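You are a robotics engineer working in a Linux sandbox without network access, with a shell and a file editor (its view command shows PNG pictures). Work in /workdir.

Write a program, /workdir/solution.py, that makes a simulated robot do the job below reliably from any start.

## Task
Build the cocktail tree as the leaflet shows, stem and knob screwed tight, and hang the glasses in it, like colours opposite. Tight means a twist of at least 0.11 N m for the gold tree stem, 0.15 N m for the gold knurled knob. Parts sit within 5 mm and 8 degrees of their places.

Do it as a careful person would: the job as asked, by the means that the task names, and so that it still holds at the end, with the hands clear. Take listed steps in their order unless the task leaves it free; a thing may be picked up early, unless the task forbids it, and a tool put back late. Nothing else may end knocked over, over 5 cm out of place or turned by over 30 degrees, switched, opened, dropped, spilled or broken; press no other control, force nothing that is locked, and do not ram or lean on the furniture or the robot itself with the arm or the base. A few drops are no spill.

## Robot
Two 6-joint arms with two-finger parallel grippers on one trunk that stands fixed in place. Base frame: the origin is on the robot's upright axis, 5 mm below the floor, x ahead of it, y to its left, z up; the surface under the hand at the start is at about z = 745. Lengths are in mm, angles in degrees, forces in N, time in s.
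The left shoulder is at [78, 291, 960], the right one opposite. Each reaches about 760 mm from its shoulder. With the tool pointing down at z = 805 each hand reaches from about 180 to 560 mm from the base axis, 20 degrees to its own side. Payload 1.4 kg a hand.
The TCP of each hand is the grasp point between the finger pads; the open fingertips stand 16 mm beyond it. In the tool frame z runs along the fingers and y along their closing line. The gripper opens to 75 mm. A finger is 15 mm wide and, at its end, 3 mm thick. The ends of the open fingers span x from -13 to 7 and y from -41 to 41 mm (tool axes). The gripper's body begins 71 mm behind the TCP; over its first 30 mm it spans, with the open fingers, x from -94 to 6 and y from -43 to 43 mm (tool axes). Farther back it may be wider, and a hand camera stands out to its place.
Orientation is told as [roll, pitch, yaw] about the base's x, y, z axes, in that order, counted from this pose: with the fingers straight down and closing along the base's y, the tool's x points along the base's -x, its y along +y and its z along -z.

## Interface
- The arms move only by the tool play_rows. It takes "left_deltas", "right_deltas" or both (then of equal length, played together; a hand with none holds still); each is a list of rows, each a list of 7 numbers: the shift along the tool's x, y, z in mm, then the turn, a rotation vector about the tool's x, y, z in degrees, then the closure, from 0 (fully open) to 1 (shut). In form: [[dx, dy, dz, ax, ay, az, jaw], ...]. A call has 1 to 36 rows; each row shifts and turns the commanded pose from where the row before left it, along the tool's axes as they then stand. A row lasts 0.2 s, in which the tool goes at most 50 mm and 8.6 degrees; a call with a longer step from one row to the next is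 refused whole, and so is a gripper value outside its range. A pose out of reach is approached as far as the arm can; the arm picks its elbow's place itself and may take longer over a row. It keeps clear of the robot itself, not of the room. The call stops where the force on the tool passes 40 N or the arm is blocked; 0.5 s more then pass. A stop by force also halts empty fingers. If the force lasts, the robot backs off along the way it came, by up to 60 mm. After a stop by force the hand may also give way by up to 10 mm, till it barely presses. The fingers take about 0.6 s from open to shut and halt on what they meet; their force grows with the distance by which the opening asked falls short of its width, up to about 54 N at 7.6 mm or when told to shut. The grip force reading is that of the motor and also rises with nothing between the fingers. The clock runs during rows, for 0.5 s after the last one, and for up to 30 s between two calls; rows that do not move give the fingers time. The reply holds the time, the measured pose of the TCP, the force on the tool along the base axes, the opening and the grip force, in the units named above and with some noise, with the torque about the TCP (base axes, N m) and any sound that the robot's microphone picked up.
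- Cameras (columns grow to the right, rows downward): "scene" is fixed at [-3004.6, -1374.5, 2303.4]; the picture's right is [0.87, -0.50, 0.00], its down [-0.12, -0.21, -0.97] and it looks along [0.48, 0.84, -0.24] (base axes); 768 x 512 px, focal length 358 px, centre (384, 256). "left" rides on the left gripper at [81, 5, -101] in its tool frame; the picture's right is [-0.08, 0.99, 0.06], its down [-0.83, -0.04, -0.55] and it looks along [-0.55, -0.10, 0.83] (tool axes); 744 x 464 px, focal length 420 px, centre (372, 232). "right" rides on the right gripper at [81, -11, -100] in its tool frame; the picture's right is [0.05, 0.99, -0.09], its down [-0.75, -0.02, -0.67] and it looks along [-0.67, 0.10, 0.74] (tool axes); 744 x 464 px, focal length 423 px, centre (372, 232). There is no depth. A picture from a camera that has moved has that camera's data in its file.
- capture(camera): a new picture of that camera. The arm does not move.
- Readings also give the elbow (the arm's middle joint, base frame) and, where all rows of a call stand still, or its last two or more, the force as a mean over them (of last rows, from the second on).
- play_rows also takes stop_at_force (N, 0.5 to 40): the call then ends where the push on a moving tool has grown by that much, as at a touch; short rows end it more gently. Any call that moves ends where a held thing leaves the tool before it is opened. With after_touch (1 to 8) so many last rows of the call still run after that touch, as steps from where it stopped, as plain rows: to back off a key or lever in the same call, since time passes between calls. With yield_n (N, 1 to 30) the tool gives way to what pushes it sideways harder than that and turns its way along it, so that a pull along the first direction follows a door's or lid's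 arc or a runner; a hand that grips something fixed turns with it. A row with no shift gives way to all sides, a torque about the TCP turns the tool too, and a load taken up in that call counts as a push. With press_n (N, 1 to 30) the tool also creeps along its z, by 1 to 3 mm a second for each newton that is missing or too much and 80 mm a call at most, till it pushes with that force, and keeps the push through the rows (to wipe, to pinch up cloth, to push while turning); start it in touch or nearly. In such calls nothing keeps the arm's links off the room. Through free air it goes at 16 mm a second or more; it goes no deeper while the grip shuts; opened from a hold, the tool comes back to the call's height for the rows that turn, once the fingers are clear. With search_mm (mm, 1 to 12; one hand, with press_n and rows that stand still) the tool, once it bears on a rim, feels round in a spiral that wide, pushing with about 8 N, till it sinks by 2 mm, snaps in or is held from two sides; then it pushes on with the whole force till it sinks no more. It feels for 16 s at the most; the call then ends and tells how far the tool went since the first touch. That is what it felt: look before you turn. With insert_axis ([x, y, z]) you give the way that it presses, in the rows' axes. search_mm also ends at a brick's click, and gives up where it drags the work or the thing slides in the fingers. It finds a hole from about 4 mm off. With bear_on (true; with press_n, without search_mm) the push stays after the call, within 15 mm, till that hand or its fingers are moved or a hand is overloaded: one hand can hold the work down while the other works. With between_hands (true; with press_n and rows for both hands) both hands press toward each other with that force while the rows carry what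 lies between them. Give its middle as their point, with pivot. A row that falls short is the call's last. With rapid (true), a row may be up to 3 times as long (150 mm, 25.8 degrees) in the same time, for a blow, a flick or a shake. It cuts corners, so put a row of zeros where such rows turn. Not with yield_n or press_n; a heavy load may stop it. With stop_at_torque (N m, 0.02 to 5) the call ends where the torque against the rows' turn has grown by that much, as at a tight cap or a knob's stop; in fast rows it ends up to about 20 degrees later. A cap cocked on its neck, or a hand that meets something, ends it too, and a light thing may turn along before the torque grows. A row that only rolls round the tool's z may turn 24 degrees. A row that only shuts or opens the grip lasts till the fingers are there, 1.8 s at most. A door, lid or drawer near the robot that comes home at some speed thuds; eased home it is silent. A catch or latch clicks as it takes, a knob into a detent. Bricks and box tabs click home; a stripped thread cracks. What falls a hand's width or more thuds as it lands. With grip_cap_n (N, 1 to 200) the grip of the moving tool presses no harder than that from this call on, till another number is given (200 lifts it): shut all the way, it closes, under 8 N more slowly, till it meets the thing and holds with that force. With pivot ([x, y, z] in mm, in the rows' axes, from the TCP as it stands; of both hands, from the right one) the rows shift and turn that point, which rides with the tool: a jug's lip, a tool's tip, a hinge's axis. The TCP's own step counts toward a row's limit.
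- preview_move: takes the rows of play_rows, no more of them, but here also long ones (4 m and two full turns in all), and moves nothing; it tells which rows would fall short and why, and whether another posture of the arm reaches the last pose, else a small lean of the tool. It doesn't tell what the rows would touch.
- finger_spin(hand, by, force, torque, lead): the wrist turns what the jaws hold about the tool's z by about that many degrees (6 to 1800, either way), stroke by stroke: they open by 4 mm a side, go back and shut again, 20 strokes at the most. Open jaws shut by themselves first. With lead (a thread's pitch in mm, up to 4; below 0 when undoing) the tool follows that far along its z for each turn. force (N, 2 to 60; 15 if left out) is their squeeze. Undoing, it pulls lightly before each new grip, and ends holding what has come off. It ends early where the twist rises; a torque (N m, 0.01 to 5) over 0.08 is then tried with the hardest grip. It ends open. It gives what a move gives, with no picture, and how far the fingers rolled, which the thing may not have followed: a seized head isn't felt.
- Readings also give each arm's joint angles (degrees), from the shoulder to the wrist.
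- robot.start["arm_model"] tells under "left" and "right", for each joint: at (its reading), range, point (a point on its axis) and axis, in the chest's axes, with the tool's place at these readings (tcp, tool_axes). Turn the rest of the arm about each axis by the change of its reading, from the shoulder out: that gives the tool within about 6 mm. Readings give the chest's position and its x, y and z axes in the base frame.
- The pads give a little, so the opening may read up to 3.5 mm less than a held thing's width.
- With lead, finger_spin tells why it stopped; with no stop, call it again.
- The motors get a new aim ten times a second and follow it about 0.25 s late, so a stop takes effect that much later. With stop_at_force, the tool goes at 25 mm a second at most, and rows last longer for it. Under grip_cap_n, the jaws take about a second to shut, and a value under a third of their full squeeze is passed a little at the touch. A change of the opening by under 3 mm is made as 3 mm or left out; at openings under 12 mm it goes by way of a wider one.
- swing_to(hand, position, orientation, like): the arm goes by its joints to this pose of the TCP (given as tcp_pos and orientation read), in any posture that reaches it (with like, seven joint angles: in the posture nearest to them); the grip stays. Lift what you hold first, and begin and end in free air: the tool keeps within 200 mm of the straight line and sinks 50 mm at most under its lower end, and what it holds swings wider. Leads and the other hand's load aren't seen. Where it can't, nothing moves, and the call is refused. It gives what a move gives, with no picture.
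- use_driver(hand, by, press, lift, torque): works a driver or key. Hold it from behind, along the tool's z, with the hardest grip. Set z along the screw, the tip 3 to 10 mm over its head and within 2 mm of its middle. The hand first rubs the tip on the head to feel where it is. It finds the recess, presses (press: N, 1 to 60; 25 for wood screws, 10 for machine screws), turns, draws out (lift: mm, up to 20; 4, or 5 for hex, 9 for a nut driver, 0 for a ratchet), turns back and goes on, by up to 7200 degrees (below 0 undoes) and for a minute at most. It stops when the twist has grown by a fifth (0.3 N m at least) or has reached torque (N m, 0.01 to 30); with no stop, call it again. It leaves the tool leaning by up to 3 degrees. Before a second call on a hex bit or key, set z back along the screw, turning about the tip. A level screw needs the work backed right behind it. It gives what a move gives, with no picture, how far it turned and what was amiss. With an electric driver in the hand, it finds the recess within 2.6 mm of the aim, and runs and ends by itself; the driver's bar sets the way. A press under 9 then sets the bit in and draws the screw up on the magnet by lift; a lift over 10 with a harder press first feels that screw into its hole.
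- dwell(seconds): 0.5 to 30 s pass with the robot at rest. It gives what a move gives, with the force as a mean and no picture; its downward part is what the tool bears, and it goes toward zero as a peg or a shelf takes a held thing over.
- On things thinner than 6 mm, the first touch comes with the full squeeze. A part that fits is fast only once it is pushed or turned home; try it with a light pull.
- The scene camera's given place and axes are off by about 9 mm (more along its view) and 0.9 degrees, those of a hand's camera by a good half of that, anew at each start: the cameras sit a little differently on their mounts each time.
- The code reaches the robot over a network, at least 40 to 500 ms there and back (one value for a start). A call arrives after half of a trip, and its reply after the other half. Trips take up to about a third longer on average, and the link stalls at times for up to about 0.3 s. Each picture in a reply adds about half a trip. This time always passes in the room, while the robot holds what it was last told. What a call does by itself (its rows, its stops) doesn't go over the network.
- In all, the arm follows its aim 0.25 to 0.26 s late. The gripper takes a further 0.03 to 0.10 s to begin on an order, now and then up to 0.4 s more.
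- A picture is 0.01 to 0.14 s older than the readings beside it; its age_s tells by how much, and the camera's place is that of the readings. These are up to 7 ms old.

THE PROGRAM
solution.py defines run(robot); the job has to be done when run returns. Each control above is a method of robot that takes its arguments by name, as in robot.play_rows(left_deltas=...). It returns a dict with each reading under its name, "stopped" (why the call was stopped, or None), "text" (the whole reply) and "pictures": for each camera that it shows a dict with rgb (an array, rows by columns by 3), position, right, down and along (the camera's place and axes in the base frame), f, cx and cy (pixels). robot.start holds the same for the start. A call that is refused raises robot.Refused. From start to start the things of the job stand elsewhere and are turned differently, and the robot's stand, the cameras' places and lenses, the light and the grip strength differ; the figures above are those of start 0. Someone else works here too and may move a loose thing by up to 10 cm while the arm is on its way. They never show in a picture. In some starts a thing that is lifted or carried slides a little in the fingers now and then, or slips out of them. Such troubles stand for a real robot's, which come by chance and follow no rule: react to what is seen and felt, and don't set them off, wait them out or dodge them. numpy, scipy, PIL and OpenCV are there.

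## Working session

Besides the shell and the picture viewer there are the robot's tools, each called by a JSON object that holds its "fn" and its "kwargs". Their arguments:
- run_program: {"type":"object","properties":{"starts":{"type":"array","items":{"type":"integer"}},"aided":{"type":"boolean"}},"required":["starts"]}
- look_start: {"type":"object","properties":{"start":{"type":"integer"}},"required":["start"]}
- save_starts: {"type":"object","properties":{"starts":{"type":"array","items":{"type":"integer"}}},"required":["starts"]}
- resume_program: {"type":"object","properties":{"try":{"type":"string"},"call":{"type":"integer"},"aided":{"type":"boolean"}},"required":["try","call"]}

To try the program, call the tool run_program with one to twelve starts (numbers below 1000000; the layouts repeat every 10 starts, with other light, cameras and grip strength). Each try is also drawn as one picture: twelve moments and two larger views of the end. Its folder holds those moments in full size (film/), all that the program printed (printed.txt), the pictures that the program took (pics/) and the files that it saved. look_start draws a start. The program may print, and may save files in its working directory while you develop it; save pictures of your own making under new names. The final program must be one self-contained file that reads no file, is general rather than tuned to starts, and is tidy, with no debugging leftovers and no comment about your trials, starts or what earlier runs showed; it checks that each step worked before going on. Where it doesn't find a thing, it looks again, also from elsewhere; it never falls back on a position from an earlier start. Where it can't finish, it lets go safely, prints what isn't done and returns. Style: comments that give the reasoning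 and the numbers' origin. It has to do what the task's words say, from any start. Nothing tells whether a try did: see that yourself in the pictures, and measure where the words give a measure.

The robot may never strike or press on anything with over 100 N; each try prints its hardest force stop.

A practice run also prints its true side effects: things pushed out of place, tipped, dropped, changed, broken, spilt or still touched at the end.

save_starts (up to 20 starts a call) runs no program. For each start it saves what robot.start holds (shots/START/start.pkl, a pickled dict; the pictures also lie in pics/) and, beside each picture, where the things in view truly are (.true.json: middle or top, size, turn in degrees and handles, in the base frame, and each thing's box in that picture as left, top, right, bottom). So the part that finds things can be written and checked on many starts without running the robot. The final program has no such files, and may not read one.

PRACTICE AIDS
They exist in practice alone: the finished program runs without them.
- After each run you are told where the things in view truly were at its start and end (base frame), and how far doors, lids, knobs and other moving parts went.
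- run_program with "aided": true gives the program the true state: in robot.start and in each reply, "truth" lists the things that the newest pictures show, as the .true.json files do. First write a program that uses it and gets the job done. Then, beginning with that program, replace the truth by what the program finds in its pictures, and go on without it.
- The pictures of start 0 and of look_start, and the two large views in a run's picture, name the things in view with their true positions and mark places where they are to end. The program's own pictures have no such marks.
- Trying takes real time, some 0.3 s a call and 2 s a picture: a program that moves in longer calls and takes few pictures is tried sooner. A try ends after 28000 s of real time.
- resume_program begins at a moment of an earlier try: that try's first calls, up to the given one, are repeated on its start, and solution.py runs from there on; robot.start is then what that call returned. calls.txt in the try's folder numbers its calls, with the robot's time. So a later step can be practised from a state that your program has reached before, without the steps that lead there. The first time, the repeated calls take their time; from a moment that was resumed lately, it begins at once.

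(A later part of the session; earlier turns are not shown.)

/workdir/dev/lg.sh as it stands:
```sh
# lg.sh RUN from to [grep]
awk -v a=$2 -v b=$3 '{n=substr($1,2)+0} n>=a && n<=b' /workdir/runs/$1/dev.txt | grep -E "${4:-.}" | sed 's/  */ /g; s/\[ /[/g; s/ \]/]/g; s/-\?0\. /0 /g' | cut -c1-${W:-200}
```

```bash
cd /workdir/dev; W=150 bash lg.sh 038_start111 255 460 | sed "s/{'rapid': True}/R/; s/'grip_cap_n': //" | cut -c1-140
```

```text
[255 425] PIC 59 r 0.2s 4 HELD stem[-0.1 -0.1 -0.2 0 -0.1 -0.] s0.96/0.72
[256 425] PIC 60 l 0.3s 7 
[257 427] r 1 [-0.4 -0.9 -1.2 0 0 -0.] 1.0 -> [475.6 -203.6 903.2] [-0.8 -0.8 103.6] F [-4. -1. -2.2] t 0.03 w 34.6 51.7 
[258 428] r 1 [0.1 -1. -1.4 0 0 0.] 1.0 -> [478.4 -202.8 906.6] [-1.4 -0.8 103.5] F [-1.9 -1. -2.] t -0.04 w 34.6 52.1 
[259 429] r 1 [0.3 3. 1.4 0 0 0.] 1.0 -> [475. -204. 902.6] [-0.8 -0.8 103.5] F [5.4 2.1 -1.7] t 0.02 w 34.6 51.8 
[260 430] r 1 [-0.1 -1.9 -2.3 0 0 0.] 1.0 -> [475.9 -203.6 905.1] [-1. -0.8 103.5] F [-1.8 -1.2 -2.1] t 0.03 w 34.6 52.1 
[261 432] r 6 [0 0.5 15.6 0 0 0.] 1.0 -> [476.9 -202.7 897.] [-1.5 -0.8 103.5] F [-0.6 -0.7 -0.5] t 0.02 w 34.6 52.7 
[262 433] r 3 [0 0.2 7.4 0 0 0.] 1.0 -> [476.9 -202.9 895.6] [-1.4 -0.8 103.3] F [2. 0.6 4.1] t 0.0 w 34.6 51.9 
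[262 433] ## press ('stem', 0) [-0.6 -0.1 14.6 0.4 -0.2] -> [1.2 0.9 5. 0 -0.3] True
[263 433] PIC 61 r 0.2s 4 HELD stem[-0.3 0 -0.2 0 -0.2 -0.] s0.96/0.69
[264 433] PIC 62 l 0.3s 7 
[265 440] r 27 [12. 6.3 -4.3 0.1 -0.8 175.1] 1.0 -> [468.7 -207.2 895.9] [1.7 -1. -71.5] F [4.4 -0.7 1.6] t 0.06 w 34.4 52.1 
[266 441] r 1 [0 0 0 0 0 0.] 0.2 -> [468.8 -207.7 895.6] [1.6 -0.9 -71.6] F [1.6 0.7 2.2] t 0.0 w 59.5 0.0 
[267 444] r 13 [-13.4 -0.8 -2.2 -0.4 0.1 -180.1] 0.2 R -> [474.8 -204.8 893.4] [-1.2 -0.5 108.2] F [-4.8 -2.5 -0.7] t -0.05 w 59.5 0.0 
[268 445] r 2 [-0.5 -0.9 -1.2 0 0 -0.1] 0.2 R -> [476.1 -203.5 894.9] [-1.5 -0.6 108.3] F [-0.6 0.2 -0.4] t 0.01 w 59.5 0.0 
[269 448] r 2 [0 0 0 0 0 0.] 1.0 {18} -> [476.5 -203.4 895.8] [-1.4 -0.6 108.3] F [-2.3 -1.1 1.2] t 0.03 w 35.1 14.7 
[270 450] r 4 [1.5 0.5 -0.2 0 0 20.] 1.0 -> [475.2 -204.8 894.8] [-1.4 -0.9 89.] F [-7.1 -4.8 0.5] t 0.09 w 35.1 15.2 
[271 451] r 4 [1.6 0.4 0.2 0 0 20.] 1.0 -> [476.1 -206.9 895.3] [-1.2 -1.1 68.8] F [8. 0.2 -0.2] t 0.09 w 35.1 14.8 
[272 453] r 4 [1.6 0.3 0.1 0.1 0 20.] 1.0 -> [475.4 -209.1 895.] [-0.8 -1.3 48.8] F [8.2 1.3 0.4] t 0.03 w 35.1 15.8 
[273 454] r 4 [1.5 0.3 -0.1 0.1 0 20.] 1.0 -> [474. -209.1 894.9] [-0.3 -1.5 28.9] F [7.2 0.8 -0.9] t 0.04 w 35.1 15.4 
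[274 456] r 4 [1.4 0.3 -0.2 0.1 0 20.] 1.0 -> [473. -209.8 895.1] [0 -1.6 9.1] F [9.3 1.4 1.9] t 0.06 w 35.0 14.9 
[275 457] r 4 [1.4 0.3 -0.3 0.1 0 20.] 1.0 -> [471.4 -209.5 895.] [0.6 -1.9 -11.1] F [6.1 1.2 2.7] t 0.07 w 35.0 15.1 
[276 459] r 4 [1.3 0.4 -0.4 0 -0.1 20.] 1.0 -> [469.8 -209.2 895.] [0.6 -1.2 -31.3] F [-2.4 -2.3 -0.7] t 0.03 w 35.0 15.0 
[277 460] r 4 [1.3 0.5 -0.4 0 -0.1 20.] 1.0 -> [468.4 -207.8 894.9] [1. -1. -51.3] F [-4.3 -1.5 1.] t 0.09 w 35.0 14.6 
[278 462] r 4 [1.4 0.5 -0.4 0 0 20.] 1.0 -> [468.4 -206.2 896.] [1.7 -0.8 -71.7] F [8.7 -0.8 1.] t 0.07 w 35.1 14.5 
[279 463] r 1 [0 0 0 0 0 0.] 0.2 -> [468.6 -205.9 896.5] [1.7 -0.4 -71.7] F [2.7 0.8 0.4] t -0.01 w 60.1 0.0 
[280 466] r 13 [-13.4 -0.9 1.8 -0.4 0.1 -180.1] 0.2 R -> [476.6 -203.5 893.7] [-1.3 -0.6 107.9] F [7.5 3.5 0.7] t -0.04 w 60.1 0.0 
[281 469] r 2 [0 0 0 0 0 0.] 1.0 {18} -> [475.9 -202.2 895.8] [-1.6 -0.5 108.4] F [2.8 0.2 1.2] t 0.0 w 35.0 16.2 
[282 470] r 4 [1.4 0.7 -0.4 0 0 20.] 1.0 -> [476.1 -203.9 895.5] [-1.7 -1. 89.2] F [-2.2 -1.5 -0.1] t 0.08 w 35.0 15.5 
[283 472] r 4 [1.6 0.4 0.2 0 0 20.] 1.0 -> [476.4 -207.1 895.3] [-1.4 -1.4 69.] F [5.5 1.2 -0.1] t 0.02 w 35.0 15.6 
[284 473] r 4 [1.6 0.3 0.1 0.1 0 20.] 1.0 -> [475.2 -207.5 895.1] [-1.2 -1.6 49.] F [-2.4 -1.5 0.5] t 0.06 w 35.0 15.6 
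[285 475] r 4 [1.5 0.3 -0.1 0.1 0 20.] 1.0 -> [474.3 -208.6 895.] [-0.6 -2. 29.] F [0.1 -0.7 -0.5] t 0.1 w 35.0 15.8 
[286 476] r 4 [1.4 0.3 -0.2 0.1 0 20.] 1.0 -> [473.2 -209.9 895.3] [-0.1 -1.7 9.] F [-4.6 -0.4 -0.1] t 0.05 w 35.0 16.1 
[287 478] r 4 [1.4 0.3 -0.3 0.1 0 20.] 1.0 -> [472.4 -210.4 895.7] [0.5 -2.1 -11.4] F [5.6 0.6 2.1] t 0.06 w 35.0 15.5 
[288 479] r 4 [1.3 0.4 -0.4 0 -0.1 20.] 1.0 -> [471.2 -210.4 896.] [1.1 -2.2 -31.6] F [8.9 0.7 2.3] t 0.08 w 35.0 16.0 
[289 481] r 4 [1.3 0.5 -0.4 0 -0.1 20.] 1.0 -> [469.5 -208.2 896.5] [1.3 -1.6 -51.4] F [9. 0.3 2.9] t 0.05 w 35.0 15.9 
[290 482] r 4 [1.4 0.5 -0.4 0 0 20.] 1.0 -> [468.5 -206.6 896.2] [1.6 -1. -71.5] F [0.6 -1. 2.] t 0.08 w 35.0 16.1 
[291 483] r 1 [0 0 0 0 0 0.] 0.2 -> [467.7 -206.8 895.4] [1.6 -0.9 -71.5] F [0.3 -0.1 0.1] t 0.03 w 60.1 0.0 
[292 486] r 13 [-13.4 -0.9 1.8 -0.4 0.1 -180.1] 0.2 R -> [475.8 -202.6 894.1] [-1.2 -0.5 108.2] F [4.5 1.9 -0.2] t -0.05 w 60.1 0.1 
[293 489] r 2 [0 0 0 0 0 0.] 1.0 {18} -> [475.8 -201.1 896.4] [-1.8 -0.6 108.4] F [4.8 1.1 0.] t 0.05 w 35.0 15.7 
[294 491] r 4 [1.9 0.5 0.1 0 0 20.1] 1.0 -> [476.3 -204.6 895.3] [-1.3 -0.7 88.6] F [-8.8 -4. 0.2] t 0.1 w 35.0 15.8 
[295 492] r 4 [1.6 0.4 0.2 0 0 20.] 1.0 -> [476. -205.9 895.3] [-1.3 -1.2 68.9] F [-6.3 -1.9 -0.2] t 0.06 w 35.0 15.6 
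[296 494] r 4 [1.6 0.3 0.1 0.1 0 20.] 1.0 -> [475.6 -206.9 895.2] [-1.3 -2. 49.1] F [-2.9 -2.4 -0.3] t 0.04 w 35.0 15.7 
[297 495] r 4 [1.5 0.3 -0.1 0.1 0 20.] 1.0 -> [475. -208.6 895.2] [-0.7 -2.4 28.7] F [0.1 -0.3 0.8] t 0.07 w 35.0 15.6 
[298 496] r 4 [1.4 0.3 -0.2 0.1 0 20.] 1.0 -> [473.7 -209.2 895.2] [-0.1 -2.2 9.] F [1.4 0 0.8] t 0.02 w 35.0 16.0 
[299 498] r 4 [1.4 0.3 -0.3 0.1 0 20.] 1.0 -> [473.3 -210.2 895.8] [0.4 -2.3 -11.6] F [10.3 1.8 3.3] t 0.05 w 35.0 15.6 
[300 499] r 4 [1.3 0.4 -0.4 0 -0.1 20.] 1.0 -> [471.5 -210 895.7] [0.7 -2. -31.3] F [1.9 -0.1 -0.3] t 0.01 w 35.0 16.0 
[301 501] r 4 [1.3 0.5 -0.4 0 -0.1 20.] 1.0 -> [470.2 -210.3 896.5] [1.3 -1.7 -51.8] F [8.2 0.7 1.9] t 0.01 w 35.0 15.7 
[302 502] r 4 [1.4 0.5 -0.4 0 0 20.] 1.0 -> [468.8 -207.8 896.4] [1.6 -1.1 -71.7] F [3.7 -0.6 2.9] t 0.11 w 35.0 16.0 
[303 503] r 1 [0 0 0 0 0 0.] 0.2 -> [465.8 -205.9 894.9] [1.5 -0.5 -71.7] F [-5.8 -2.3 -0.9] t 0.08 w 60.1 0.0 
[304 507] r 13 [-13.4 -0.9 1.8 -0.4 0.1 -180.1] 0.2 R -> [475.4 -202.1 892.] [-1.1 -0.6 108.2] F [4.3 1.6 0.4] t -0.03 w 60.1 0.0 
[305 510] r 2 [0 0 0 0 0 0.] 1.0 {18} -> [475.6 -201.1 892.1] [-1.5 -0.5 108.4] F [-2.8 -1.4 0.3] t 0.03 w 35.0 15.6 
[306 511] r 4 [2.2 0.3 -0.6 0 0 20.1] 1.0 -> [476.2 -204.3 891.9] [-1.5 -0.9 88.9] F [0.9 -0.1 -1.] t 0.01 w 35.0 14.7 
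[307 513] r 4 [1.6 0.4 0.2 0 0 20.] 1.0 -> [475.8 -206.6 891.4] [-1.1 -1.3 68.6] F [-8.2 -3.2 -1.2] t 0.11 w 35.0 15.4 
[308 514] r 4 [1.6 0.3 0.1 0.1 0 20.] 1.0 -> [475.3 -207.1 891.5] [-0.8 -1.8 48.7] F [-2.7 -1.8 0.1] t 0.03 w 35.0 15.4 
[309 516] r 4 [1.5 0.3 -0.1 0.1 0 20.] 1.0 -> [474.5 -208.1 891.7] [-0.4 -1.8 28.9] F [-6.8 -2.4 0.] t 0.05 w 35.0 15.3 
[310 517] r 4 [1.4 0.3 -0.2 0.1 0 20.] 1.0 -> [473.5 -209.3 891.7] [-0.1 -1.8 8.8] F [1.2 -1.9 0.6] t 0.09 w 35.0 15.7 
[311 518] r 4 [1.4 0.3 -0.3 0.1 0 20.] 1.0 -> [471.6 -209.6 891.7] [0.3 -1.7 -11.5] F [-9.6 -3. -4.2] t 0.13 w 35.0 15.5 
[312 520] r 4 [1.3 0.4 -0.4 0 -0.1 20.] 1.0 -> [471.1 -210 892.6] [0.9 -1.9 -31.7] F [6.4 0.2 0.2] t 0.08 w 35.0 15.3 
[313 521] r 4 [1.3 0.5 -0.4 0 -0.1 20.] 1.0 -> [469.8 -209. 892.9] [1. -1.7 -51.6] F [3.6 0.2 0.8] t 0.06 w 35.0 15.6 
[314 523] r 4 [1.4 0.5 -0.4 0 0 20.] 1.0 -> [468.8 -207.6 893.3] [1.3 -1.3 -71.7] F [5.1 -0.7 2.5] t 0.06 w 35.0 15.4 
[315 524] r 1 [0 0 0 0 0 0.] 0.2 -> [468.4 -205.9 893.5] [1.4 -0.5 -71.7] F [0 -0.2 -0.6] t 0.01 w 60.1 0.1 
[316 527] r 13 [-13.4 -0.9 1.8 -0.4 0.1 -180.1] 0.2 R -> [476.2 -202.1 892.4] [-1.4 -0.4 108.] F [5.6 1.9 0.6] t -0.06 w 60.1 0.0 
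[317 530] r 2 [0 0 0 0 0 0.] 1.0 {18} -> [476. -202.2 892.1] [-1.5 -0.4 108.2] F [-1.1 -0.2 0.1] t 0.01 w 35.0 15.2 
[318 532] r 4 [2.1 0.7 -0.2 0 0 20.1] 1.0 -> [476. -205.1 891.9] [-1.5 -1. 88.7] F [-5.3 -1.9 0.6] t 0.07 w 35.0 15.2 
[319 533] r 4 [1.6 0.4 0.2 0 0 20.] 1.0 -> [476.3 -206.2 891.4] [-1.3 -1.5 68.7] F [-1.8 -2. -0.1] t 0.06 w 35.0 16.1 
[320 534] r 4 [1.6 0.3 0.1 0.1 0 20.] 1.0 -> [475.3 -208.1 891.4] [-0.7 -1.5 48.6] F [-5. -1.6 -0.4] t 0.05 w 35.0 15.4 
[321 536] r 4 [1.5 0.3 -0.1 0.1 0 20.] 1.0 -> [473.9 -208.9 891.4] [-0.2 -1.5 28.5] F [-6.9 -2.1 0.3] t 0.06 w 35.0 16.0 
[322 537] r 4 [1.4 0.3 -0.2 0.1 0 20.] 1.0 -> [473.6 -209.2 891.7] [0.2 -2. 8.7] F [8.4 0.9 0.4] t 0.02 w 35.0 15.3 
[323 539] r 4 [1.4 0.3 -0.3 0.1 0 20.] 1.0 -> [472.3 -210.3 892.3] [0.6 -2.2 -11.5] F [6.8 0.2 0.9] t 0.07 w 35.0 15.0 
[324 540] r 4 [1.3 0.4 -0.4 0 -0.1 20.] 1.0 -> [470.9 -210 892.4] [0.9 -1.8 -31.9] F [4. -1.3 0.8] t 0.06 w 35.0 15.7 
[325 542] r 4 [1.3 0.5 -0.4 0 -0.1 20.] 1.0 -> [469.3 -208.3 892.3] [1.2 -1.5 -51.5] F [-4.7 -1.5 -0.2] t 0.05 w 35.0 15.5 
[326 543] r 4 [1.4 0.5 -0.4 0 0 20.] 1.0 -> [468.8 -208.8 892.6] [1.4 -1. -71.9] F [-1.9 -1. 0.3] t 0.04 w 35.0 15.5 
[327 544] r 1 [0 0 0 0 0 0.] 0.2 -> [467.7 -207.4 893.] [1.5 -0.8 -72.1] F [1.9 -0.5 -1.2] t -0.01 w 60.1 0.2 
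[328 548] r 14 [-13.4 -1.1 1.8 -0.4 0.1 -180.1] 0.2 R -> [476.4 -201.9 892.2] [-1.4 -0.4 108.1] F [5.7 2.3 0.1] t -0.06 w 60.1 0.2 
[329 550] r 2 [0 0 0 0 0 0.] 1.0 {18} -> [476. -201.9 892.1] [-1.6 -0.4 108.1] F [3.2 0.5 0.6] t 0.03 w 35.0 15.4 
[330 552] r 4 [2.2 0.9 0 0 0 20.1] 1.0 -> [476.1 -204.3 891.6] [-1.7 -0.6 88.8] F [-2.7 -1.9 0.2] t 0.05 w 35.0 14.9 
[331 554] r 4 [1.6 0.4 0.2 0 0 20.] 1.0 -> [476. -207.1 891.5] [-1.3 -1.3 68.7] F [-8.7 -2.2 -0.4] t 0.03 w 35.0 15.0 
[332 555] r 4 [1.6 0.3 0.1 0.1 0 20.] 1.0 -> [475.9 -208.6 891.8] [-1. -2. 48.6] F [1.5 0.6 0.] t 0.07 w 35.0 15.5 
[333 556] r 4 [1.5 0.3 -0.1 0.1 0 20.] 1.0 -> [474.4 -208.8 891.7] [-0.7 -2.1 28.7] F [-2.4 -1.2 0.4] t 0.05 w 35.0 15.6 
[334 558] r 4 [1.4 0.3 -0.2 0.1 0 20.] 1.0 -> [472.6 -209.2 891.6] [-0.2 -1.9 8.5] F [-7.6 -2.9 0.6] t 0.05 w 35.0 15.4 
[335 560] r 4 [1.4 0.3 -0.3 0.1 0 20.] 1.0 -> [471.2 -209.1 891.8] [0.4 -2. -11.5] F [-7.5 -2.8 0.] t 0.07 w 35.0 15.3 
[336 561] r 4 [1.3 0.4 -0.4 0 -0.1 20.] 1.0 -> [471.3 -211. 892.6] [0.9 -1.8 -31.7] F [8.4 1.4 0.3] t 0.09 w 35.0 15.3 
[337 562] r 4 [1.3 0.5 -0.4 0 -0.1 20.] 1.0 -> [469.8 -210 892.3] [1.2 -1.6 -52.] F [-2.7 -1.3 0.9] t 0.06 w 35.0 15.5 
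[338 564] r 4 [1.4 0.5 -0.4 0 0 20.] 1.0 -> [468.3 -206.9 892.6] [1.6 -1.1 -71.9] F [2.3 -1.2 1.] t 0.04 w 35.0 15.4 
[339 565] r 1 [0 0 0 0 0 0.] 0.2 -> [467.4 -205.7 893.1] [1.7 -0.3 -72.] F [-0.3 -0.2 -1.3] t 0.05 w 60.1 0.0 
[340 568] r 14 [-13.4 -1. 1.8 -0.4 0.1 -180.1] 0.2 R -> [474.8 -203.1 891.9] [-1.1 -0.5 107.6] F [4.1 0.8 0.7] t -0.04 w 60.1 0.1 
[341 571] r 2 [0 0 0 0 0 0.] 1.0 {18} -> [476. -202.7 890.9] [-1.9 -0.5 107.8] F [-0.7 -0.6 -0.4] t 0.01 w 35.0 15.2 
[342 573] r 4 [1.9 -0.1 0.3 0 0 20.] 1.0 -> [475.8 -206.2 890.3] [-1.3 -0.7 88.] F [-8. -3.6 -1.1] t 0.07 w 35.0 15.6 
[343 574] r 4 [1.6 0.4 0.2 0 0 20.] 1.0 -> [476.2 -206. 890.8] [-1.5 -1.4 68.6] F [8. 1.2 0.] t 0.06 w 35.0 14.7 
[344 576] r 4 [1.6 0.3 0.1 0.1 0 20.] 1.0 -> [475.5 -207.7 890.6] [-1. -1.8 48.4] F [4.9 0.2 0.6] t 0.03 w 35.0 15.0 
[345 577] r 4 [1.5 0.3 -0.1 0.1 0 20.] 1.0 -> [474.4 -209.9 890.4] [-0.3 -1.9 28.2] F [10.1 1.3 0.5] t 0.08 w 35.0 14.8 
[346 578] r 4 [1.4 0.3 -0.2 0.1 0 20.] 1.0 -> [472.7 -209.6 890.6] [0.1 -1.7 8.3] F [4.9 0.2 0.6] t 0.11 w 35.0 14.8 
[347 580] r 4 [1.4 0.3 -0.3 0.1 0 20.] 1.0 -> [471.2 -209.6 890.6] [0.3 -1.6 -11.6] F [-0.5 -0.2 0.7] t 0.08 w 35.0 15.4 
[348 582] r 4 [1.3 0.4 -0.4 0 -0.1 20.] 1.0 -> [469.8 -208.8 891.] [0.9 -1.6 -31.5] F [-1.8 -1.5 1.] t 0.05 w 35.0 15.0 
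[349 583] r 4 [1.3 0.5 -0.4 0 -0.1 20.] 1.0 -> [469.2 -209.2 891.3] [1.2 -1.2 -51.7] F [1.5 -0.8 -0.3] t 0.06 w 35.0 15.6 
[350 584] r 4 [1.4 0.5 -0.4 0 0 20.] 1.0 -> [468.6 -206.9 891.5] [1.8 -1.1 -71.1] F [2.8 -0.1 1.1] t 0.21 w 35.0 14.8 
[351 586] r 1 [0 0 0 0 0 0.] 0.2 -> [467.5 -206.5 891.8] [1.5 -0.7 -71.5] F [-0.5 -0.5 -0.6] t 0.06 w 60.1 0.1 
[352 589] r 13 [-13.4 -0.9 1.8 -0.4 0.1 -180.1] 0.2 R -> [475.1 -204.5 889.7] [-1.3 -0.6 107.8] F [-2.7 -0.8 -0.2] t -0.04 w 60.1 0.0 
[353 592] r 2 [0 0 0 0 0 0.] 1.0 {18} -> [476. -203.5 890.3] [-1.8 -0.5 108.] F [-1.2 -0.6 0.3] t 0.02 w 35.0 14.5 
[354 593] r 4 [1.2 -0.2 -0.5 0 0 20.] 1.0 -> [476.4 -203.7 890.2] [-1.6 -0.8 89.9] F [0.8 -0.9 -0.1] t 0.28 w 35.6 16.5 
[355 594] r 2 [0.2 0 0 0 0 2.] 1.0 -> [477.1 -203.9 890.5] [-1.5 -1. 87.5] F [7.1 1.1 1.5] t 0.22 w 35.4 16.6 
[356 595] r 2 [0.2 0 0 0 0 2.] 1.0 -> [476.6 -203.9 890.1] [-1.1 -0.9 85.8] F [-1.5 -1.9 -1.2] t 0.18 w 35.4 16.6 
[357 596] r 2 [0.2 0 0 0 0 2.] 1.0 -> [477.3 -202.5 890.4] [-1.4 -1.2 83.2] F [8.3 2.9 0.8] t 0.22 w 35.3 16.2 
[358 597] r 2 [0.2 0 0 0 0 2.] 1.0 -> [476.1 -202.4 890.] [-1.4 -1.2 81.3] F [-6.5 -2.5 0.1] t 0.15 w 35.1 15.3 
[359 599] r 2 [0.2 0 0 0 0 2.] 1.0 -> [478.1 -203. 890.5] [-1.6 -1.4 79.2] F [7.6 1.7 -0.6] t 0.08 w 35.0 14.8 
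[360 601] r 4 [1.6 0.4 0.1 0 0 20.] 1.0 -> [481.2 -201.7 890.8] [-1.6 -3.1 59.6] F [7.7 2.7 1.] t 0.11 w 34.6 15.5 
[361 604] r 4 [1.5 0.3 0 0.1 0 20.] 1.0 -> [498.9 -194. 891.9] [-2. -7.9 38.5] F [0.3 -0.2 -1.2] t 0.01 w 0.0 19.7 STOP stopped in row 4 (ri
[362 606] r 4 [28.4 2.7 -8.1 -1.7 6.1 20.3] 1.0 -> [492.6 -199.7 892.8] [0.8 -6.3 18.5] F [1.2 1. -5.] t 0.04 w 0.0 19.0 
[363 607] r 4 [1.4 0.3 -0.2 0.1 0 20.] 1.0 -> [492.8 -202.1 893.5] [2.5 -5.9 -2.] F [8.4 2.3 -0.9] t 0.03 w 0.0 19.4 
[364 609] r 4 [1.3 0.3 -0.3 0.1 -0.1 20.] 1.0 -> [491.7 -204. 894.5] [3.9 -5. -22.4] F [10.5 2.5 0.1] t 0.03 w 0.0 19.3 
[365 610] r 4 [1.3 0.4 -0.4 0 -0.1 20.] 1.0 -> [489.6 -204.1 895.7] [4.8 -3.4 -42.5] F [4.4 0.1 -2.1] t 0.05 w 0.0 19.5 
[366 612] r 4 [1.3 0.5 -0.4 0 0 20.] 1.0 -> [487.7 -205.2 896.9] [4.9 -1.9 -62.6] F [7.4 1.6 -1.1] t 0.04 w 0.0 19.4 
[367 613] r 3 [0.7 0.3 -0.2 0 0 10.] 1.0 -> [487.2 -205.1 897.3] [5. -0.7 -72.8] F [6.8 0.9 -1.2] t -0.01 w 0.0 19.1 
[368 614] r 1 [0 0 0 0 0 0.] 0.2 -> [514.4 -200.4 907.7] [11.9 -1.2 -74.1] F [9. 2. 0.3] t 0.03 w 58.7 0.1 
[369 618] r 14 [-13.4 -1. 1.2 -0.3 0.1 -180.1] 0.2 R -> [472.2 -207.6 895.5] [0.3 -0.6 107.8] F [6.8 1.6 0.9] t -0.08 w 59.6 0.0 
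[370 619] r 2 [-1.4 -2.5 2.3 0 0 -0.2] 0.2 R -> [473. -206.4 894.5] [0.1 -0.6 108.] F [-5.2 -2. -1.3] t 0.01 w 59.6 0.1 
[371 620] r 2 [-1. -1.9 1.7 0 0 -0.2] 0.2 R -> [474.5 -205.3 894.7] [-0.3 -0.6 108.2] F [-0.7 0.6 0.] t -0.05 w 59.6 0.0 
[372 621] r 1 [0 0 0 0 0 0.] 0.01 -> [475.2 -205.1 894.8] [-0.3 -0.6 108.2] F [-1.3 0.2 -0.7] t 0.05 w 73.6 0.2 
[373 622] r 4 [-0.4 -2.1 -37.8 0 0 0.] 0.01 -> [478.3 -204.8 931.4] [-0.5 -0.6 108.2] F [4. 2. 0.3] t -0.05 w 73.6 0.1 
[374 622] PIC 63 r 0.9s 4 
[374 622] >> verify 
[374 622] >> look_anew stem[477.5 -209.1 847.1]
[375 627] l 15 [95.6 184.7 -354. -64. 2.4 -70.1] 0.0 -> [300.8 365.2 1108.9] [-0.1 -40.2 15.] F [-0.4 -0.4 -3.1] t -0.05 w 74.8 0.0 
[376 628] l {'position': [300.8, 365.2, 1108.9], 'orientation': [-0.10000000000000014, -40.199999999999996, 15.000000000000002], 'like': [-1
[377 630] r 8 [90.3 54. -41.3 11.6 -37.1 20.1] 0.0 -> [440.5 -314.2 943.9] [-5. -37.9 87.6] F [1.7 0.7 -0.7] t -0.05 w 73.6 0.0 
[378 631] r {'position': [440.5, -314.2, 943.9], 'orientation': [-5.0000000000000195, -37.899999999999984, 87.60000000000002], 'like': [-12.
[379 632] r 3 [-1.4 -4.5 2.4 1.3 -0.9 -1.1] 0.0 -> [444. -312.1 943.1] [-6.3 -38.5 88.7] F [0.6 0.4 0.9] t 0.01 w 73.6 0.2 
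[380 632] PIC 64 r 2.2s 6 bran[-3.3 15.9 -3.2 7.2 -29.3 -26.9] s0.66/0.66; NEW bran[919.8 104.1 752.8]
[380 632] ## TROUBLE the stem was not felt to get tight ['screw:2465']
[381 638] r {'seconds': 2} -> [444. -312.1 943.1] [-6.3 -38.5 88.7] F [0 -0.3 0.3] t -0.01 w 73.6 0.0 
[381 638] CHECKPOINT 
[382 640] r 8 [-87.8 -36.7 48.7 -10.1 37.2 -15.] 0.2 -> [476.2 -204.5 933.] [-1.6 -1.1 103.5] F [-1.4 -0.8 -1.] t 0.04 w 59.1 0.1 
[383 640] PIC 65 r 0.9s 4 
[384 643] r 5 [-0.4 1. 39.5 0 0.2 0.1] 0.2 -> [476.5 -203.4 895.2] [-1.7 -1.1 103.5] F [5.6 2.6 0.5] t 0.03 w 59.1 0.1 
[385 644] r 1 [0 0 0 0 0 0.] 0.2 -> [476.3 -203.8 894.4] [-1.6 -1.1 103.5] F [0.5 -0.1 0.6] t 0.02 w 59.1 0.1 
[386 645] r 2 [-0.2 0.1 -3.9 0.1 -0.2 -5.1] 0.2 R -> [475.3 -202.9 892.8] [-1.1 -0.8 108.1] F [8.1 2.2 0.5] t 0.02 w 59.1 0.0 
[387 646] r 2 [0.2 -0.2 -1.6 0 0 0.] 0.2 R -> [474.6 -203.6 893.5] [-1.1 -0.8 108.1] F [-0.5 0.2 -1.] t -0.04 w 59.1 0.1 
[388 649] r 2 [0 0 0 0 0 0.] 1.0 {18} -> [475.8 -203.4 896.] [-1.6 -0.8 108.3] F [-0.9 -0.4 0.2] t -0.05 w 35.4 15.0 
[389 650] r 4 [1.6 -0.1 -0.9 0 0 20.] 1.0 -> [476.5 -202.9 895.9] [-1.1 -1.1 90.4] F [-1.9 -2.1 -0.1] t 0.25 w 35.6 15.4 
[390 652] r 4 [1.6 0.5 0.2 0 0 20.] 1.0 -> [477.6 -203.2 896.] [-1. -1.8 70.6] F [-3.6 -2.5 1.3] t 0.27 w 35.4 15.4 
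[391 654] r 4 [1.6 0.4 0.1 0.1 0 20.] 1.0 -> [482.9 -202.1 897.2] [-1.1 -3.7 49.5] F [-2.3 1.4 0.4] t 0.1 w 32.9 14.6 
[392 655] r 4 [1.5 0.3 -0.1 0.1 0 20.] 1.0 -> [489.9 -203.5 897.3] [-0.7 -5.8 28.9] F [-5.6 -1.5 -0.1] t 0.05 w 23.2 2.5 
[393 656] r 4 [1.4 0.3 -0.2 0.1 0 20.] 1.0 -> [495.8 -201.9 897.1] [-1.1 -7.2 28.6] F [-9.4 -1.4 -2.3] t -0.04 w 8.4 0.0 STOP stopped in row
[394 658] r 7 [25.4 5.6 -4.4 -1.2 5.4 40.3] 1.0 -> [493.2 -206. 899.4] [2.6 -6.3 -11.7] F [1.6 -0.2 -0.1] t 0.03 w 0.8 0.2 
[395 660] r 4 [1.3 0.4 -0.4 0 -0.1 20.] 1.0 -> [491.7 -207.9 899.4] [4. -5.1 -32.3] F [-3.3 -0.4 -2.4] t 0.1 w 0.7 0.0 
[396 661] r 4 [1.3 0.5 -0.4 0 -0.1 20.] 1.0 -> [490.1 -207.9 900.5] [5.2 -3.4 -52.3] F [7.1 -0.1 0.4] t 0.01 w 0.6 0.0 
[397 663] r 4 [1.4 0.5 -0.4 0 0 20.] 1.0 -> [488.1 -208. 900.9] [5.6 -1.7 -72.7] F [11.7 -0.9 0.5] t 0.04 w 0.6 0.1 
[398 664] r 1 [0 0 0 0 0 0.] 0.2 -> [513.4 -202.8 910.8] [11.5 -2. -73.8] F [7.5 0.1 0.7] t 0.03 w 58.9 0.0 
[399 668] r 14 [-13.4 -1.1 1.8 -0.3 0.1 -180.2] 0.2 R -> [472.7 -204. 896.7] [-0.5 -0.9 108.3] F [4.5 1.4 0.5] t -0.03 w 59.6 0.0 
[400 668] r 2 [0.1 -1.5 0.8 0 0 -0.] 0.2 R -> [472.5 -204.2 896.4] [-0.4 -0.9 108.3] F [0.1 -0.2 0.4] t -0.01 w 59.6 0.1 
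[401 670] r 2 [0.1 -1.7 0.7 0 0 -0.] 0.2 R -> [474.7 -203.1 898.3] [-0.8 -0.9 108.5] F [-0.7 -0.3 -0.6] t 0.0 w 59.6 0.0 
[402 671] r 1 [0 0 0 0 0 0.] 0.01 -> [476.2 -202.8 898.5] [-1. -0.9 108.4] F [-2.3 -1. -0.6] t -0.03 w 73.6 0.1 
[403 672] r 4 [-0.3 -1.5 -37.8 0 0 0.] 0.01 -> [478.4 -202.2 935.4] [-0.9 -0.9 108.5] F [-5.4 -2.9 -2.8] t 0.05 w 73.6 0.0 
[404 672] PIC 66 r 0.9s 4 
[404 672] >> verify 
[404 672] >> look_anew stem[477.6 -208.8 846.9]
[405 680] r 27 [-3.5 151.7 -45. 28.1 2.2 161.7] 0.0 -> [418.1 -108.3 944.7] [-2.7 -36.8 -53.6] F [-3. -3.3 0.1] t 0.03 w 73.6 0.0 
[406 680] r {'position': [418.1, -108.3, 944.7], 'orientation': [-2.7000000000000006, -36.800000000000004, -53.6], 'like': [37.2931653990517
[407 682] r 3 [0.4 2.5 3.7 -0.3 -0.7 0.4] 0.0 -> [419.8 -109.1 943.4] [-2.6 -37.2 -53.9] F [-4. -3.9 -1.5] t -0.02 w 73.6 0.1 
[408 682] PIC 67 r 0.7s 7 
[408 682] ## TROUBLE the stem was not felt to get tight ['screw:2465']
[409 685] r {'seconds': 2} -> [419.9 -108.7 943.5] [-2.4 -37.2 -53.9] F [-0.5 -0.9 0.2] t 0.01 w 73.6 0.0 
[409 685] CHECKPOINT 
[410 691] r 26 [-16.7 -143.1 49.5 -29.3 -1.1 -156.4] 0.2 -> [475.1 -204.6 934.2] [-1.6 -1.3 103.2] F [-6.9 -2.1 -3.] t 0.02 w 59.1 0.0 
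[411 691] PIC 68 r 0.9s 4 
[412 694] r 6 [0.9 0.7 40.7 -0.1 0.3 0.1] 0.2 -> [476.3 -203.5 893.3] [-1.7 -0.8 103.4] F [1.5 0.6 2.2] t 0.03 w 59.1 0.1 
[413 695] r 1 [0 0 0 0 0 0.] 0.2 -> [476.2 -203.5 893.4] [-1.7 -0.8 103.4] F [-0.1 0.3 0.2] t 0.01 w 59.1 0.1 
[414 696] r 2 [-0.3 0.3 -4.8 0.1 -0.1 -4.9] 0.2 R -> [476.1 -204.3 892.2] [-1.1 -0.8 108.] F [3.2 1.4 0.3] t -0.07 w 59.1 0.0 
[415 697] r 2 [0.1 0.1 -1.9 0 0 0.] 0.2 R -> [476.3 -204.3 894.4] [-1.4 -0.8 108.] F [1.5 1.6 0.2] t 0.02 w 59.1 0.0 
[416 700] r 2 [0 0 0 0 0 0.] 1.0 {18} -> [475.9 -203.6 895.9] [-1.7 -0.7 108.3] F [0.4 0.2 0.4] t -0.04 w 35.4 15.5 
[417 702] r 4 [1.6 0.8 -0.5 0 0 20.] 1.0 -> [475.8 -203.6 895.5] [-1.3 -1.3 90.4] F [-4.9 -1. 0.6] t 0.23 w 35.6 16.0 
[418 703] r 4 [1.6 0.5 0.2 0 0 20.] 1.0 -> [477.1 -205.2 895.9] [-1.5 -2.1 70.5] F [-3.4 -0.9 -0.5] t 0.3 w 35.6 15.6 
[419 704] r 4 [1.6 0.4 0.1 0.1 0 20.] 1.0 -> [476.3 -208.1 896.2] [-0.8 -2.1 50.6] F [-7.8 -2.2 0.5] t 0.32 w 35.3 14.9 
[420 706] r 5 [1.5 0.3 -0.1 0.1 0 20.] 1.0 -> [474.6 -210.2 896.] [0 -1.9 30.2] F [-5.3 -1.1 -0.3] t 0.27 w 35.1 14.6 
[421 708] r 4 [1.4 0.3 -0.2 0.1 0 20.] 1.0 -> [472.8 -211.1 896.5] [0.4 -1.9 9.7] F [5. 0.6 1.2] t 0.24 w 35.1 15.5 
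[422 709] r 4 [1.3 0.3 -0.3 0.1 0 20.] 1.0 -> [470.7 -210.5 896.8] [0.7 -1.5 -10.9] F [9.6 0.6 1.3] t 0.16 w 35.1 15.7 
[423 711] r 4 [1.3 0.4 -0.4 0 -0.1 20.] 1.0 -> [467.4 -208.8 896.7] [1.2 -0.7 -30.7] F [-1.9 -0.9 0.8] t 0.19 w 35.3 16.4 
[424 712] r 4 [1.3 0.5 -0.4 0 -0.1 20.] 1.0 -> [467.2 -206.8 897.5] [1.9 -0.6 -50.3] F [4.8 0.2 1.5] t 0.18 w 35.6 18.1 
[425 714] r 4 [1.4 0.5 -0.4 0 0 20.] 1.0 -> [466.9 -201.9 897.6] [2. 0.4 -70.1] F [5.8 1. 1.5] t 0.27 w 35.6 18.1 
[426 714] r 1 [0 0 0 0 0 0.] 0.2 -> [466.5 -204.6 896.4] [1.7 0.6 -71.2] F [1.9 0.9 -0.4] t 0.03 w 60.5 0.0 
[427 718] r 13 [-13.4 -1. 1.8 -0.4 0.1 -180.1] 0.2 R -> [474.1 -204.8 894.8] [-1. -0.8 107.9] F [7.3 2.6 0.6] t -0.01 w 60.5 0.0 
[428 721] r 2 [0 0 0 0 0 0.] 1.0 {18} -> [476.2 -204.2 897.3] [-1.8 -0.8 108.] F [0.1 -0.2 0.8] t -0.01 w 35.3 14.5 
[429 722] r 4 [1.7 -0.3 0.1 0 0 20.] 1.0 -> [476.4 -203.9 896.9] [-1.8 -1.4 90.] F [-2.1 -1. 1.] t 0.22 w 35.6 16.1 
[430 724] r 4 [1.6 0.5 0.2 0 0 20.] 1.0 -> [477. -205.2 896.8] [-1.2 -2.1 70.2] F [-3.7 -1.1 0.2] t 0.24 w 35.4 15.2 
[431 725] r 4 [1.6 0.4 0.1 0.1 0 20.] 1.0 -> [478. -206.2 896.7] [-0.7 -2.8 50.1] F [-6.2 -1.4 -0.5] t 0.32 w 35.3 14.8 
[432 727] r 4 [1.5 0.3 -0.1 0.1 0 20.] 1.0 -> [483.2 -206.6 897.3] [-0.6 -4.3 28.7] F [-2.9 -0.7 0.5] t 0.08 w 33.3 14.7 
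[433 729] r 4 [1.4 0.3 -0.2 0.1 0 20.] 1.0 -> [490.6 -209.7 897.5] [0.3 -6.3 8.1] F [-3.8 -1.4 -0.4] t -0.05 w 22.1 3.0 
[434 730] r 4 [1.3 0.3 -0.3 0.1 0 20.] 1.0 -> [497.6 -209.8 897.5] [0 -7.7 8.1] F [-9.1 -2.2 -3.] t -0.03 w 0.0 40.2 STOP stopped in row 1 (
[435 732] r 7 [28.2 4. -4.5 -0.7 6. 40.1] 1.0 -> [490.8 -213.3 899.1] [3.6 -5.6 -32.9] F [7.6 -1.3 -0.2] t 0.04 w 0.0 39.7 
[436 734] r 4 [1.3 0.5 -0.4 0 -0.1 20.] 1.0 -> [488.9 -214.1 899.4] [4.4 -3.9 -53.] F [5.3 -2.4 -0.1] t 0.03 w 0.0 39.8 
[437 735] r 4 [1.4 0.5 -0.4 0 0 20.] 1.0 -> [486.8 -214. 900.2] [5. -2.4 -73.3] F [6.5 -1.3 0.4] t 0.04 w 0.0 40.0 
[438 736] r 1 [0 0 0 0 0 0.] 0.2 -> [513.3 -210.2 907.9] [11.4 -3.2 -74.7] F [6.6 -0.9 -0.1] t 0.04 w 59.5 0.0 
[439 740] r 14 [-13.4 -1.1 1.8 -0.4 0.1 -180.1] 0.2 R -> [471.6 -204.4 896.5] [-0.6 -0.9 107.8] F [4.8 0.5 -1.4] t -0.05 w 60.1 0.1 
[440 741] r 2 [0.8 -1.9 1. 0 0 0.1] 0.2 R -> [472.3 -204.1 897.2] [-0.7 -0.9 107.8] F [4.5 -0.5 -0.6] t 0.01 w 60.1 0.1 
[441 742] r 2 [0.8 -1.6 1.3 0 0 0.1] 0.2 R -> [474.5 -204.1 897.5] [-1. -1. 107.7] F [-1.8 -0.9 -0.4] t 0.0 w 60.1 0.0 
[442 743] r 1 [0 0 0 0 0 0.] 0.01 -> [475.3 -204. 896.8] [-1. -0.9 107.7] F [-1. 0 0.6] t 0.01 w 74.1 0.0 
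[443 745] r 4 [-0.3 -1.5 -37.8 0 0 0.] 0.01 -> [477.5 -203.6 932.] [-0.9 -0.9 107.7] F [-1.7 -1.1 -1.] t 0.03 w 74.1 0.1 
[444 745] PIC 69 r 0.8s 4 
[444 745] >> verify 
[444 745] >> look_anew stem[477.7 -208.8 847.]
[445 748] r 8 [87.5 50.4 -37.9 11.5 -37. 19.7] 0.0 -> [442. -310.5 942.2] [-5.3 -38.7 87.8] F [2.1 -0.5 -0.5] t -0.04 w 74.1 0.1 
[446 749] r {'position': [442.0, -310.5, 942.2], 'orientation': [-5.300000000000008, -38.7, 87.80000000000001], 'like': [-12.270709430758421
[447 750] r 3 [0.6 -3.8 -1.7 1.1 0 -0.9] 0.0 -> [445.2 -311.3 941.7] [-6.7 -38.6 88.8] F [2.2 -0.8 1.3] t 0.02 w 74.1 0.1 
[448 750] PIC 70 r 1.6s 6 
[448 750] CHECKPOINT 
[448 750] >> fetch hub[422.8 -464.1 753.3] 
[448 750] >> pick right hub[422.8 -464.1 753.3] 
[449 755] r 8 [197.6 -1. 59.5 1.4 39.2 16.] 0.07 -> [423.9 -467.5 814.1] [-2.2 -0.6 69.7] F [-0.4 0.6 1.5] t -0.04 w 71.1 0.0 
[450 755] PIC 71 r 0.2s 3 
[451 756] r 3 [2.5 2.4 31.1 -0.5 0.4 0.5] 0.07 -> [421.4 -470.2 782.8] [-1.6 0 68.8] F [-4. 2.1 0.] t 0.01 w 71.1 0.1 
[452 758] r 3 [-0.8 1.2 22. 0.1 -0.2 -0.4] 0.07 -> [421.4 -469.6 761.3] [-1.7 0 69.] F [-0.1 0.4 2.4] t -0.04 w 71.1 0.1 
[453 759] r 2 [0 0 0 0 0 0.] 1.0 {25} -> [420.4 -468.3 759.7] [-1.7 0 69.3] F [0.2 -0.4 1.4] t 0.0 w 55.9 26.1 
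[454 761] r 4 [-0.2 -0.7 -30 0 0 -0.] 1.0 -> [417.3 -467.9 783.7] [-0.8 0 69.2] F [0.6 -0.8 -2.8] t 0.0 w 55.9 27.2 
[455 761] PIC 72 r 0.2s 3 HELD hub[-1.7 0 -1.1 0 -0.1 0.1] s0.89/0.70
[456 766] r 19 [-124.7 175. -163. 4.7 0.2 96.2] 1.0 -> [466.3 -207.6 956.7] [1.7 -0.6 -26.7] F [8.5 2. 1.6] t 0.04 w 55.9 27.1 
[457 769] l 13 [-108.5 -377.4 238. 52.1 -1.7 54.1] 0.0 -> [374. -40.3 1015.1] [-3.9 -43.7 -57.1] F [-0.7 0.8 0.8] t 0.01 w 74.8 0.0 
[458 769] PIC 73 l 1.0s 7 
[459 769] PIC 74 r 1.3s 5 HELD hub[0 0 0 0 0 -0.1] s0.99/0.78
[460 769] PIC 75 l 0.8s 7 
```

```bash
cd /workdir/dev; W=200 bash lg.sh 038_start111 810 840 | sed "s/'grip_cap_n': //" | cut -c1-190; echo; W=200 bash lg.sh 038_start111 1062 1080 'PIC|##|>>' | cut -c1-190; echo; W=200 bash lg.sh 038_start116 556 600 'PIC|##|>>' | cut -c1-190; grep -l crack ../runs/*/dev.txt
```

```text
[810 1330] l 21 [-65.4 292.5 92.9 -37.9 17.9 -139.7] 0.11 -> [530.7 288.2 830.9] [1.2 8.8 71.7] F [9.7 1. -0.1] t -0.07 w 66.6 0.0 
[811 1330] PIC 128 l 0.8s 1 bran[-2.5 -13.9 5.7 2.1 15. 17.2] s0.97/0.93
[812 1333] l 7 [-7.1 -5.6 15.7 10.7 -2.5 -32.6] 0.0 -> [535. 293.3 809.7] [-4.4 7.2 104.8] F [3. 1. 0.] t -0.01 w 74.8 0.0 
[813 1333] PIC 129 l 0.7s 1 
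[814 1335] l 2 [-1.4 -3.8 25.2 0.6 0 0.1] 0.0 -> [541.4 294.7 790.8] [-5.5 7.3 104.7] F [1. -0.4 0.5] t -0.01 w 74.8 0.1 
[815 1336] l 1 [0.9 1.2 5.9 -0.6 -0.2 0.] 0.0 -> [540.6 293.3 783.3] [-4.9 7. 104.6] F [-1.3 0.4 0.2] t -0.01 w 74.8 0.0 
[816 1338] l 3 [0 -1.7 20.1 0 0.1 -0.1] 0.0 -> [546.9 293.1 782.4] [-5.7 7.3 104.5] F [-4.2 0.7 6.2] t -0.03 w 74.8 0.2 
[817 1339] l 3 [-1.7 4.1 18.5 -0.8 -0.2 -0.2] 0.0 -> [555. 290.8 782.3] [-6.6 8.6 104.3] F [-3.4 1.7 11.6] t -0.07 w 74.8 0.2 
[818 1340] l 3 [-5.8 10.9 17.6 -1.7 -1.5 -0.2] 0.0 -> [554.1 291.3 781.8] [-6.5 8.8 104.7] F [-1.3 3.4 20.5] t -0.13 w 74.8 0.1 
[819 1341] l 3 [-4.6 9.6 17.7 -1.6 -1.7 0.2] 0.0 -> [553.8 291.8 780.8] [-6. 9.1 105.2] F [-7.7 4.1 26.4] t -0.27 w 74.6 0.0 
[820 1342] l 2 [0 0 0 0 0 0.] 1.0 {200} -> [567.2 284.3 778.3] [-8.4 11.3 104.5] F [1.9 1. -0.1] t 0.01 w 20.2 0.1 STOP stopped in row 1 (left hand): the force on the tool passed its lim
[821 1343] l 1 [0 0 0 0 0 0.] 0.11 -> [574.9 287.1 783.6] [-9.9 10.9 104.3] F [3.4 0.5 1.8] t -0.06 w 67.1 0.0 stops so far: 1, the hardest at 40 N
[822 1345] l 4 [1.4 3. -37.4 0 0 -0.] 0.11 -> [554.5 286.9 810.4] [-7.3 10.5 104.8] F [5.4 0.2 -0.5] t 0.0 w 67.2 0.1 stops so far: 1, the hardest at 40 N
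[822 1345] ## TROUBLE the fingers did not close properly on the branch ['fit:2399', 'fetch:1989', 'pick:1905']
[823 1348] r {'seconds': 2} -> [301.6 -364.5 1109.4] [-0.2 -39.8 -14.4] F [-0.8 0.2 1.1] t 0.0 w 25.2 0.1 stops so far: 1, the hardest at 40 N
[823 1348] CHECKPOINT 
[823 1348] >> fetch branch[522.3 310.4 749.3] 
[823 1348] >> pick left branch[522.3 310.4 749.3] 
[824 1356] l 31 [95.5 28.6 -26.9 -3.9 -29.8 163.5] 0.4 -> [459.5 306.2 787.2] [50.2 -0.9 -50.6] F [-0.3 0 0.3] t -0.02 w 45.2 0.0 stops so far: 1, the hardest at 40 N
[825 1356] PIC 130 l 1.3s 1 bran[88.6 44.9 -13.3 -40.9 43.4 -49.9] s0.95/0.80
[825 1356] ## TROUBLE the branch cannot be taken as planned ['fit:2399', 'fetch:1989', 'pick:1900', 'approach:1879']
[826 1360] r {'seconds': 2} -> [301.6 -364.5 1109.4] [-0.2 -39.8 -14.4] F [0.1 0.2 0.] t 0.02 w 25.2 0.0 stops so far: 1, the hardest at 40 N
[826 1360] CHECKPOINT 
[826 1360] >> fetch branch[569.3 337.9 755.] 
[826 1360] >> pick left branch[569.3 337.9 755.] 
[827 1368] l 24 [-60.8 -55.1 18.7 4.6 28.1 -134.9] 0.4 -> [554.3 325.8 804.2] [-8.6 -16.7 89.3] F [-8.5 0 -0.2] t -0.05 w 45.2 0.0 stops so far: 1, the hardest at 40 N
[828 1368] PIC 131 l 0.1s 1 
[829 1369] l 2 [-2.5 -2.7 28. 2.1 1.9 -0.6] 0.49 -> [563.9 336.8 780.7] [-11.3 -14.5 90.] F [-7.5 -0.6 1.2] t -0.05 w 38.2 0.1 stops so far: 1, the hardest at 40 N
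[830 1370] l 3 [-0.1 1.1 22.7 -0.4 -0.1 0.3] 0.49 -> [564.2 341.4 757.5] [-10.3 -14.6 89.4] F [-3.2 -0.5 1.5] t 0.05 w 38.2 0.1 stops so far: 1, the hardest at 40 N
[831 1371] l 1 [-0.9 -3.5 -0.5 0.5 -0.1 -0.3] 0.49 -> [568. 342. 758.5] [-10.9 -14.7 89.6] F [-1.4 0.3 0.4] t -0.01 w 38.2 0.1 stops so far: 1, the hardest at 40 N
[832 1372] l 2 [0 0 0 0 0 0.] 1.0 {200} -> [568.6 342.2 758.8] [-11.1 -14.7 89.7] F [-1.3 -0.5 0.5] t 0.0 w 13.2 52.2 stops so far: 1, the hardest at 40 N
[833 1374] l 4 [-6.7 -6.1 -28.4 0 0 0.] 1.0 -> [566.4 341.8 778.7] [-10 -14.6 89.4] F [0.5 -0.7 -0.8] t -0.02 w 13.2 52.5 stops so far: 1, the hardest at 40 N
[834 1374] PIC 132 l 0.7s 1 HELD bran[-1.5 0 -2.9 -0.1 -2.1 0.4] s0.79/0.59
[834 1374] >> put_down left stop[363.2 -4.9 760.][-0.4 -0.4 0.8] 
[835 1381] l 25 [450.3 -62.2 -55.4 68.2 61.2 74.6] 1.0 -> [311.6 27. 789.5] [-61.3 -18.1 -5.5] F [1.1 1.2 0.8] t -0.01 w 13.0 51.6 stops so far: 1, the hardest at 40 N
[836 1381] PIC 133 l 0.3s 9 HELD bran[2.4 0 3. 0.4 3. -0.2] s0.70/0.55
[837 1382] l 3 [4.6 18. 11.9 1.1 -3.3 1.6] 1.0 -> [313.4 23.1 768.5] [-63.5 -21. -3.6] F [1.2 0.1 1.4] t -0.06 w 13.0 51.8 stops so far: 1, the hardest at 40 N
[838 1384] l 4 [3. 9.8 3.2 -0.5 -0.4 -0.3] 1.0 -> [312.9 22.2 762.8] [-64.4 -21.4 -3.3] F [-1.4 2. 4.5] t -0.04 w 13.0 52.4 stops so far: 1, the hardest at 40 N
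[839 1385] l 1 [0 0 0 0 0 0.] 0.64 -> [311.8 23.8 759.8] [-64.1 -20.9 -3.4] F [0 0.3 1.2] t -0.04 w 27.0 0.0 stops so far: 1, the hardest at 40 N
[840 1386] l 4 [0.7 -2.4 -37.4 0.4 -0.2 -0.1] 0.64 -> [309. 56.2 773.7] [-63.8 -21.2 -2.9] F [1. -0.8 -2.2] t 0.03 w 27.0 0.1 stops so far: 1, the hardest at 40 N

[1065 1741] PIC 203 r 0.2s 1 HELD pink[0 0 0 0 0 0.] unseen
[1068 1752] PIC 204 l 0.6s 10 pink[12.2 0.8 17.9 -1. 1.8 0.2] s0.74/0.61; bran m1
[1069 1752] PIC 205 r 0.2s 2 HELD pink[0 -0.4 0.4 0.4 -0.2 -0.1] s0.83/0.75; bran m1
[1070 1752] PIC 206 l 0.6s 9 purp m1; bran m2
[1070 1752] ## TROUBLE the tree is not where it was ['fit:2400', 'insert:2320']
[1071 1756] >> fetch pink glass[403.3 -164.8 964.] 
[1076 1767] PIC 207 l 0.4s 11 
[1077 1767] PIC 208 r 0.2s 3 HELD pink[-0.1 -0.3 0.3 0.3 0 -0.1] s0.87/0.83
[1078 1767] PIC 209 l 0.4s 11 

[556 1020] PIC 83 r 0.3s 2 HELD bran[0 0 0 0 0 -0.] unseen; hub m1; knob m1
[557 1020] PIC 84 l 0.3s 5 bran m7
[561 1026] PIC 85 r 0.3s 5 bran m1
[562 1026] PIC 86 l 0.4s 5 bran m2
[562 1026] >> verify 
[562 1026] >> look_anew branch[483.2 -139.5 915.5]
[566 1038] PIC 87 r 0.7s 5 bran m3
[566 1038] >> look_anew branch[483.4 -139.2 915.5]
[568 1042] PIC 88 r 0.3s 4 bran m4
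[568 1042] >> look_anew branch[483.4 -139.1 915.5]
[572 1050] PIC 89 l 0.4s 6 bran m5
[572 1050] >> look_anew branch[483.4 -139.2 915.5]
[576 1060] PIC 90 r 0.7s 5 bran m6
[576 1060] ## TROUBLE the branch does not sit in its place ['fit:2407', 'verify:2392']
[579 1067] PIC 91 r 1.5s 7 NEW bran[516.5 -148. 775.9]
[579 1067] >> look_anew branch[516.5 -148. 775.9]
[581 1071] PIC 92 r 0.3s 8 
[581 1071] >> fetch branch[361.9 292.7 760.7] 
[581 1071] >> pick left branch[361.9 292.7 760.7] 
[585 1084] PIC 93 l 0.6s 3 
[590 1091] PIC 94 l 0.2s 3 HELD bran[0.1 0.3 0 0.2 0 -0.4] s0.64/0.36
[590 1091] >> put_down left stop[500 50.2 762.5][0.6 0.1 0.8] 
[593 1101] PIC 95 l 0.1s 2 HELD bran[0 -0.1 0.2 0 0.2 0.2] s0.86/0.48
[598 1108] PIC 96 l 0.7s 2 bran[-10.9 2.1 -0.8 1. 7. -4.5] s0.67/0.53
[598 1108] >> pick left branch[491.2 102.2 747.] 
[600 1116] PIC 97 l 0.5s 10 bran[-9.9 2. 0.7 -1.7 -6.9 -6.1] s0.99/0.99
```

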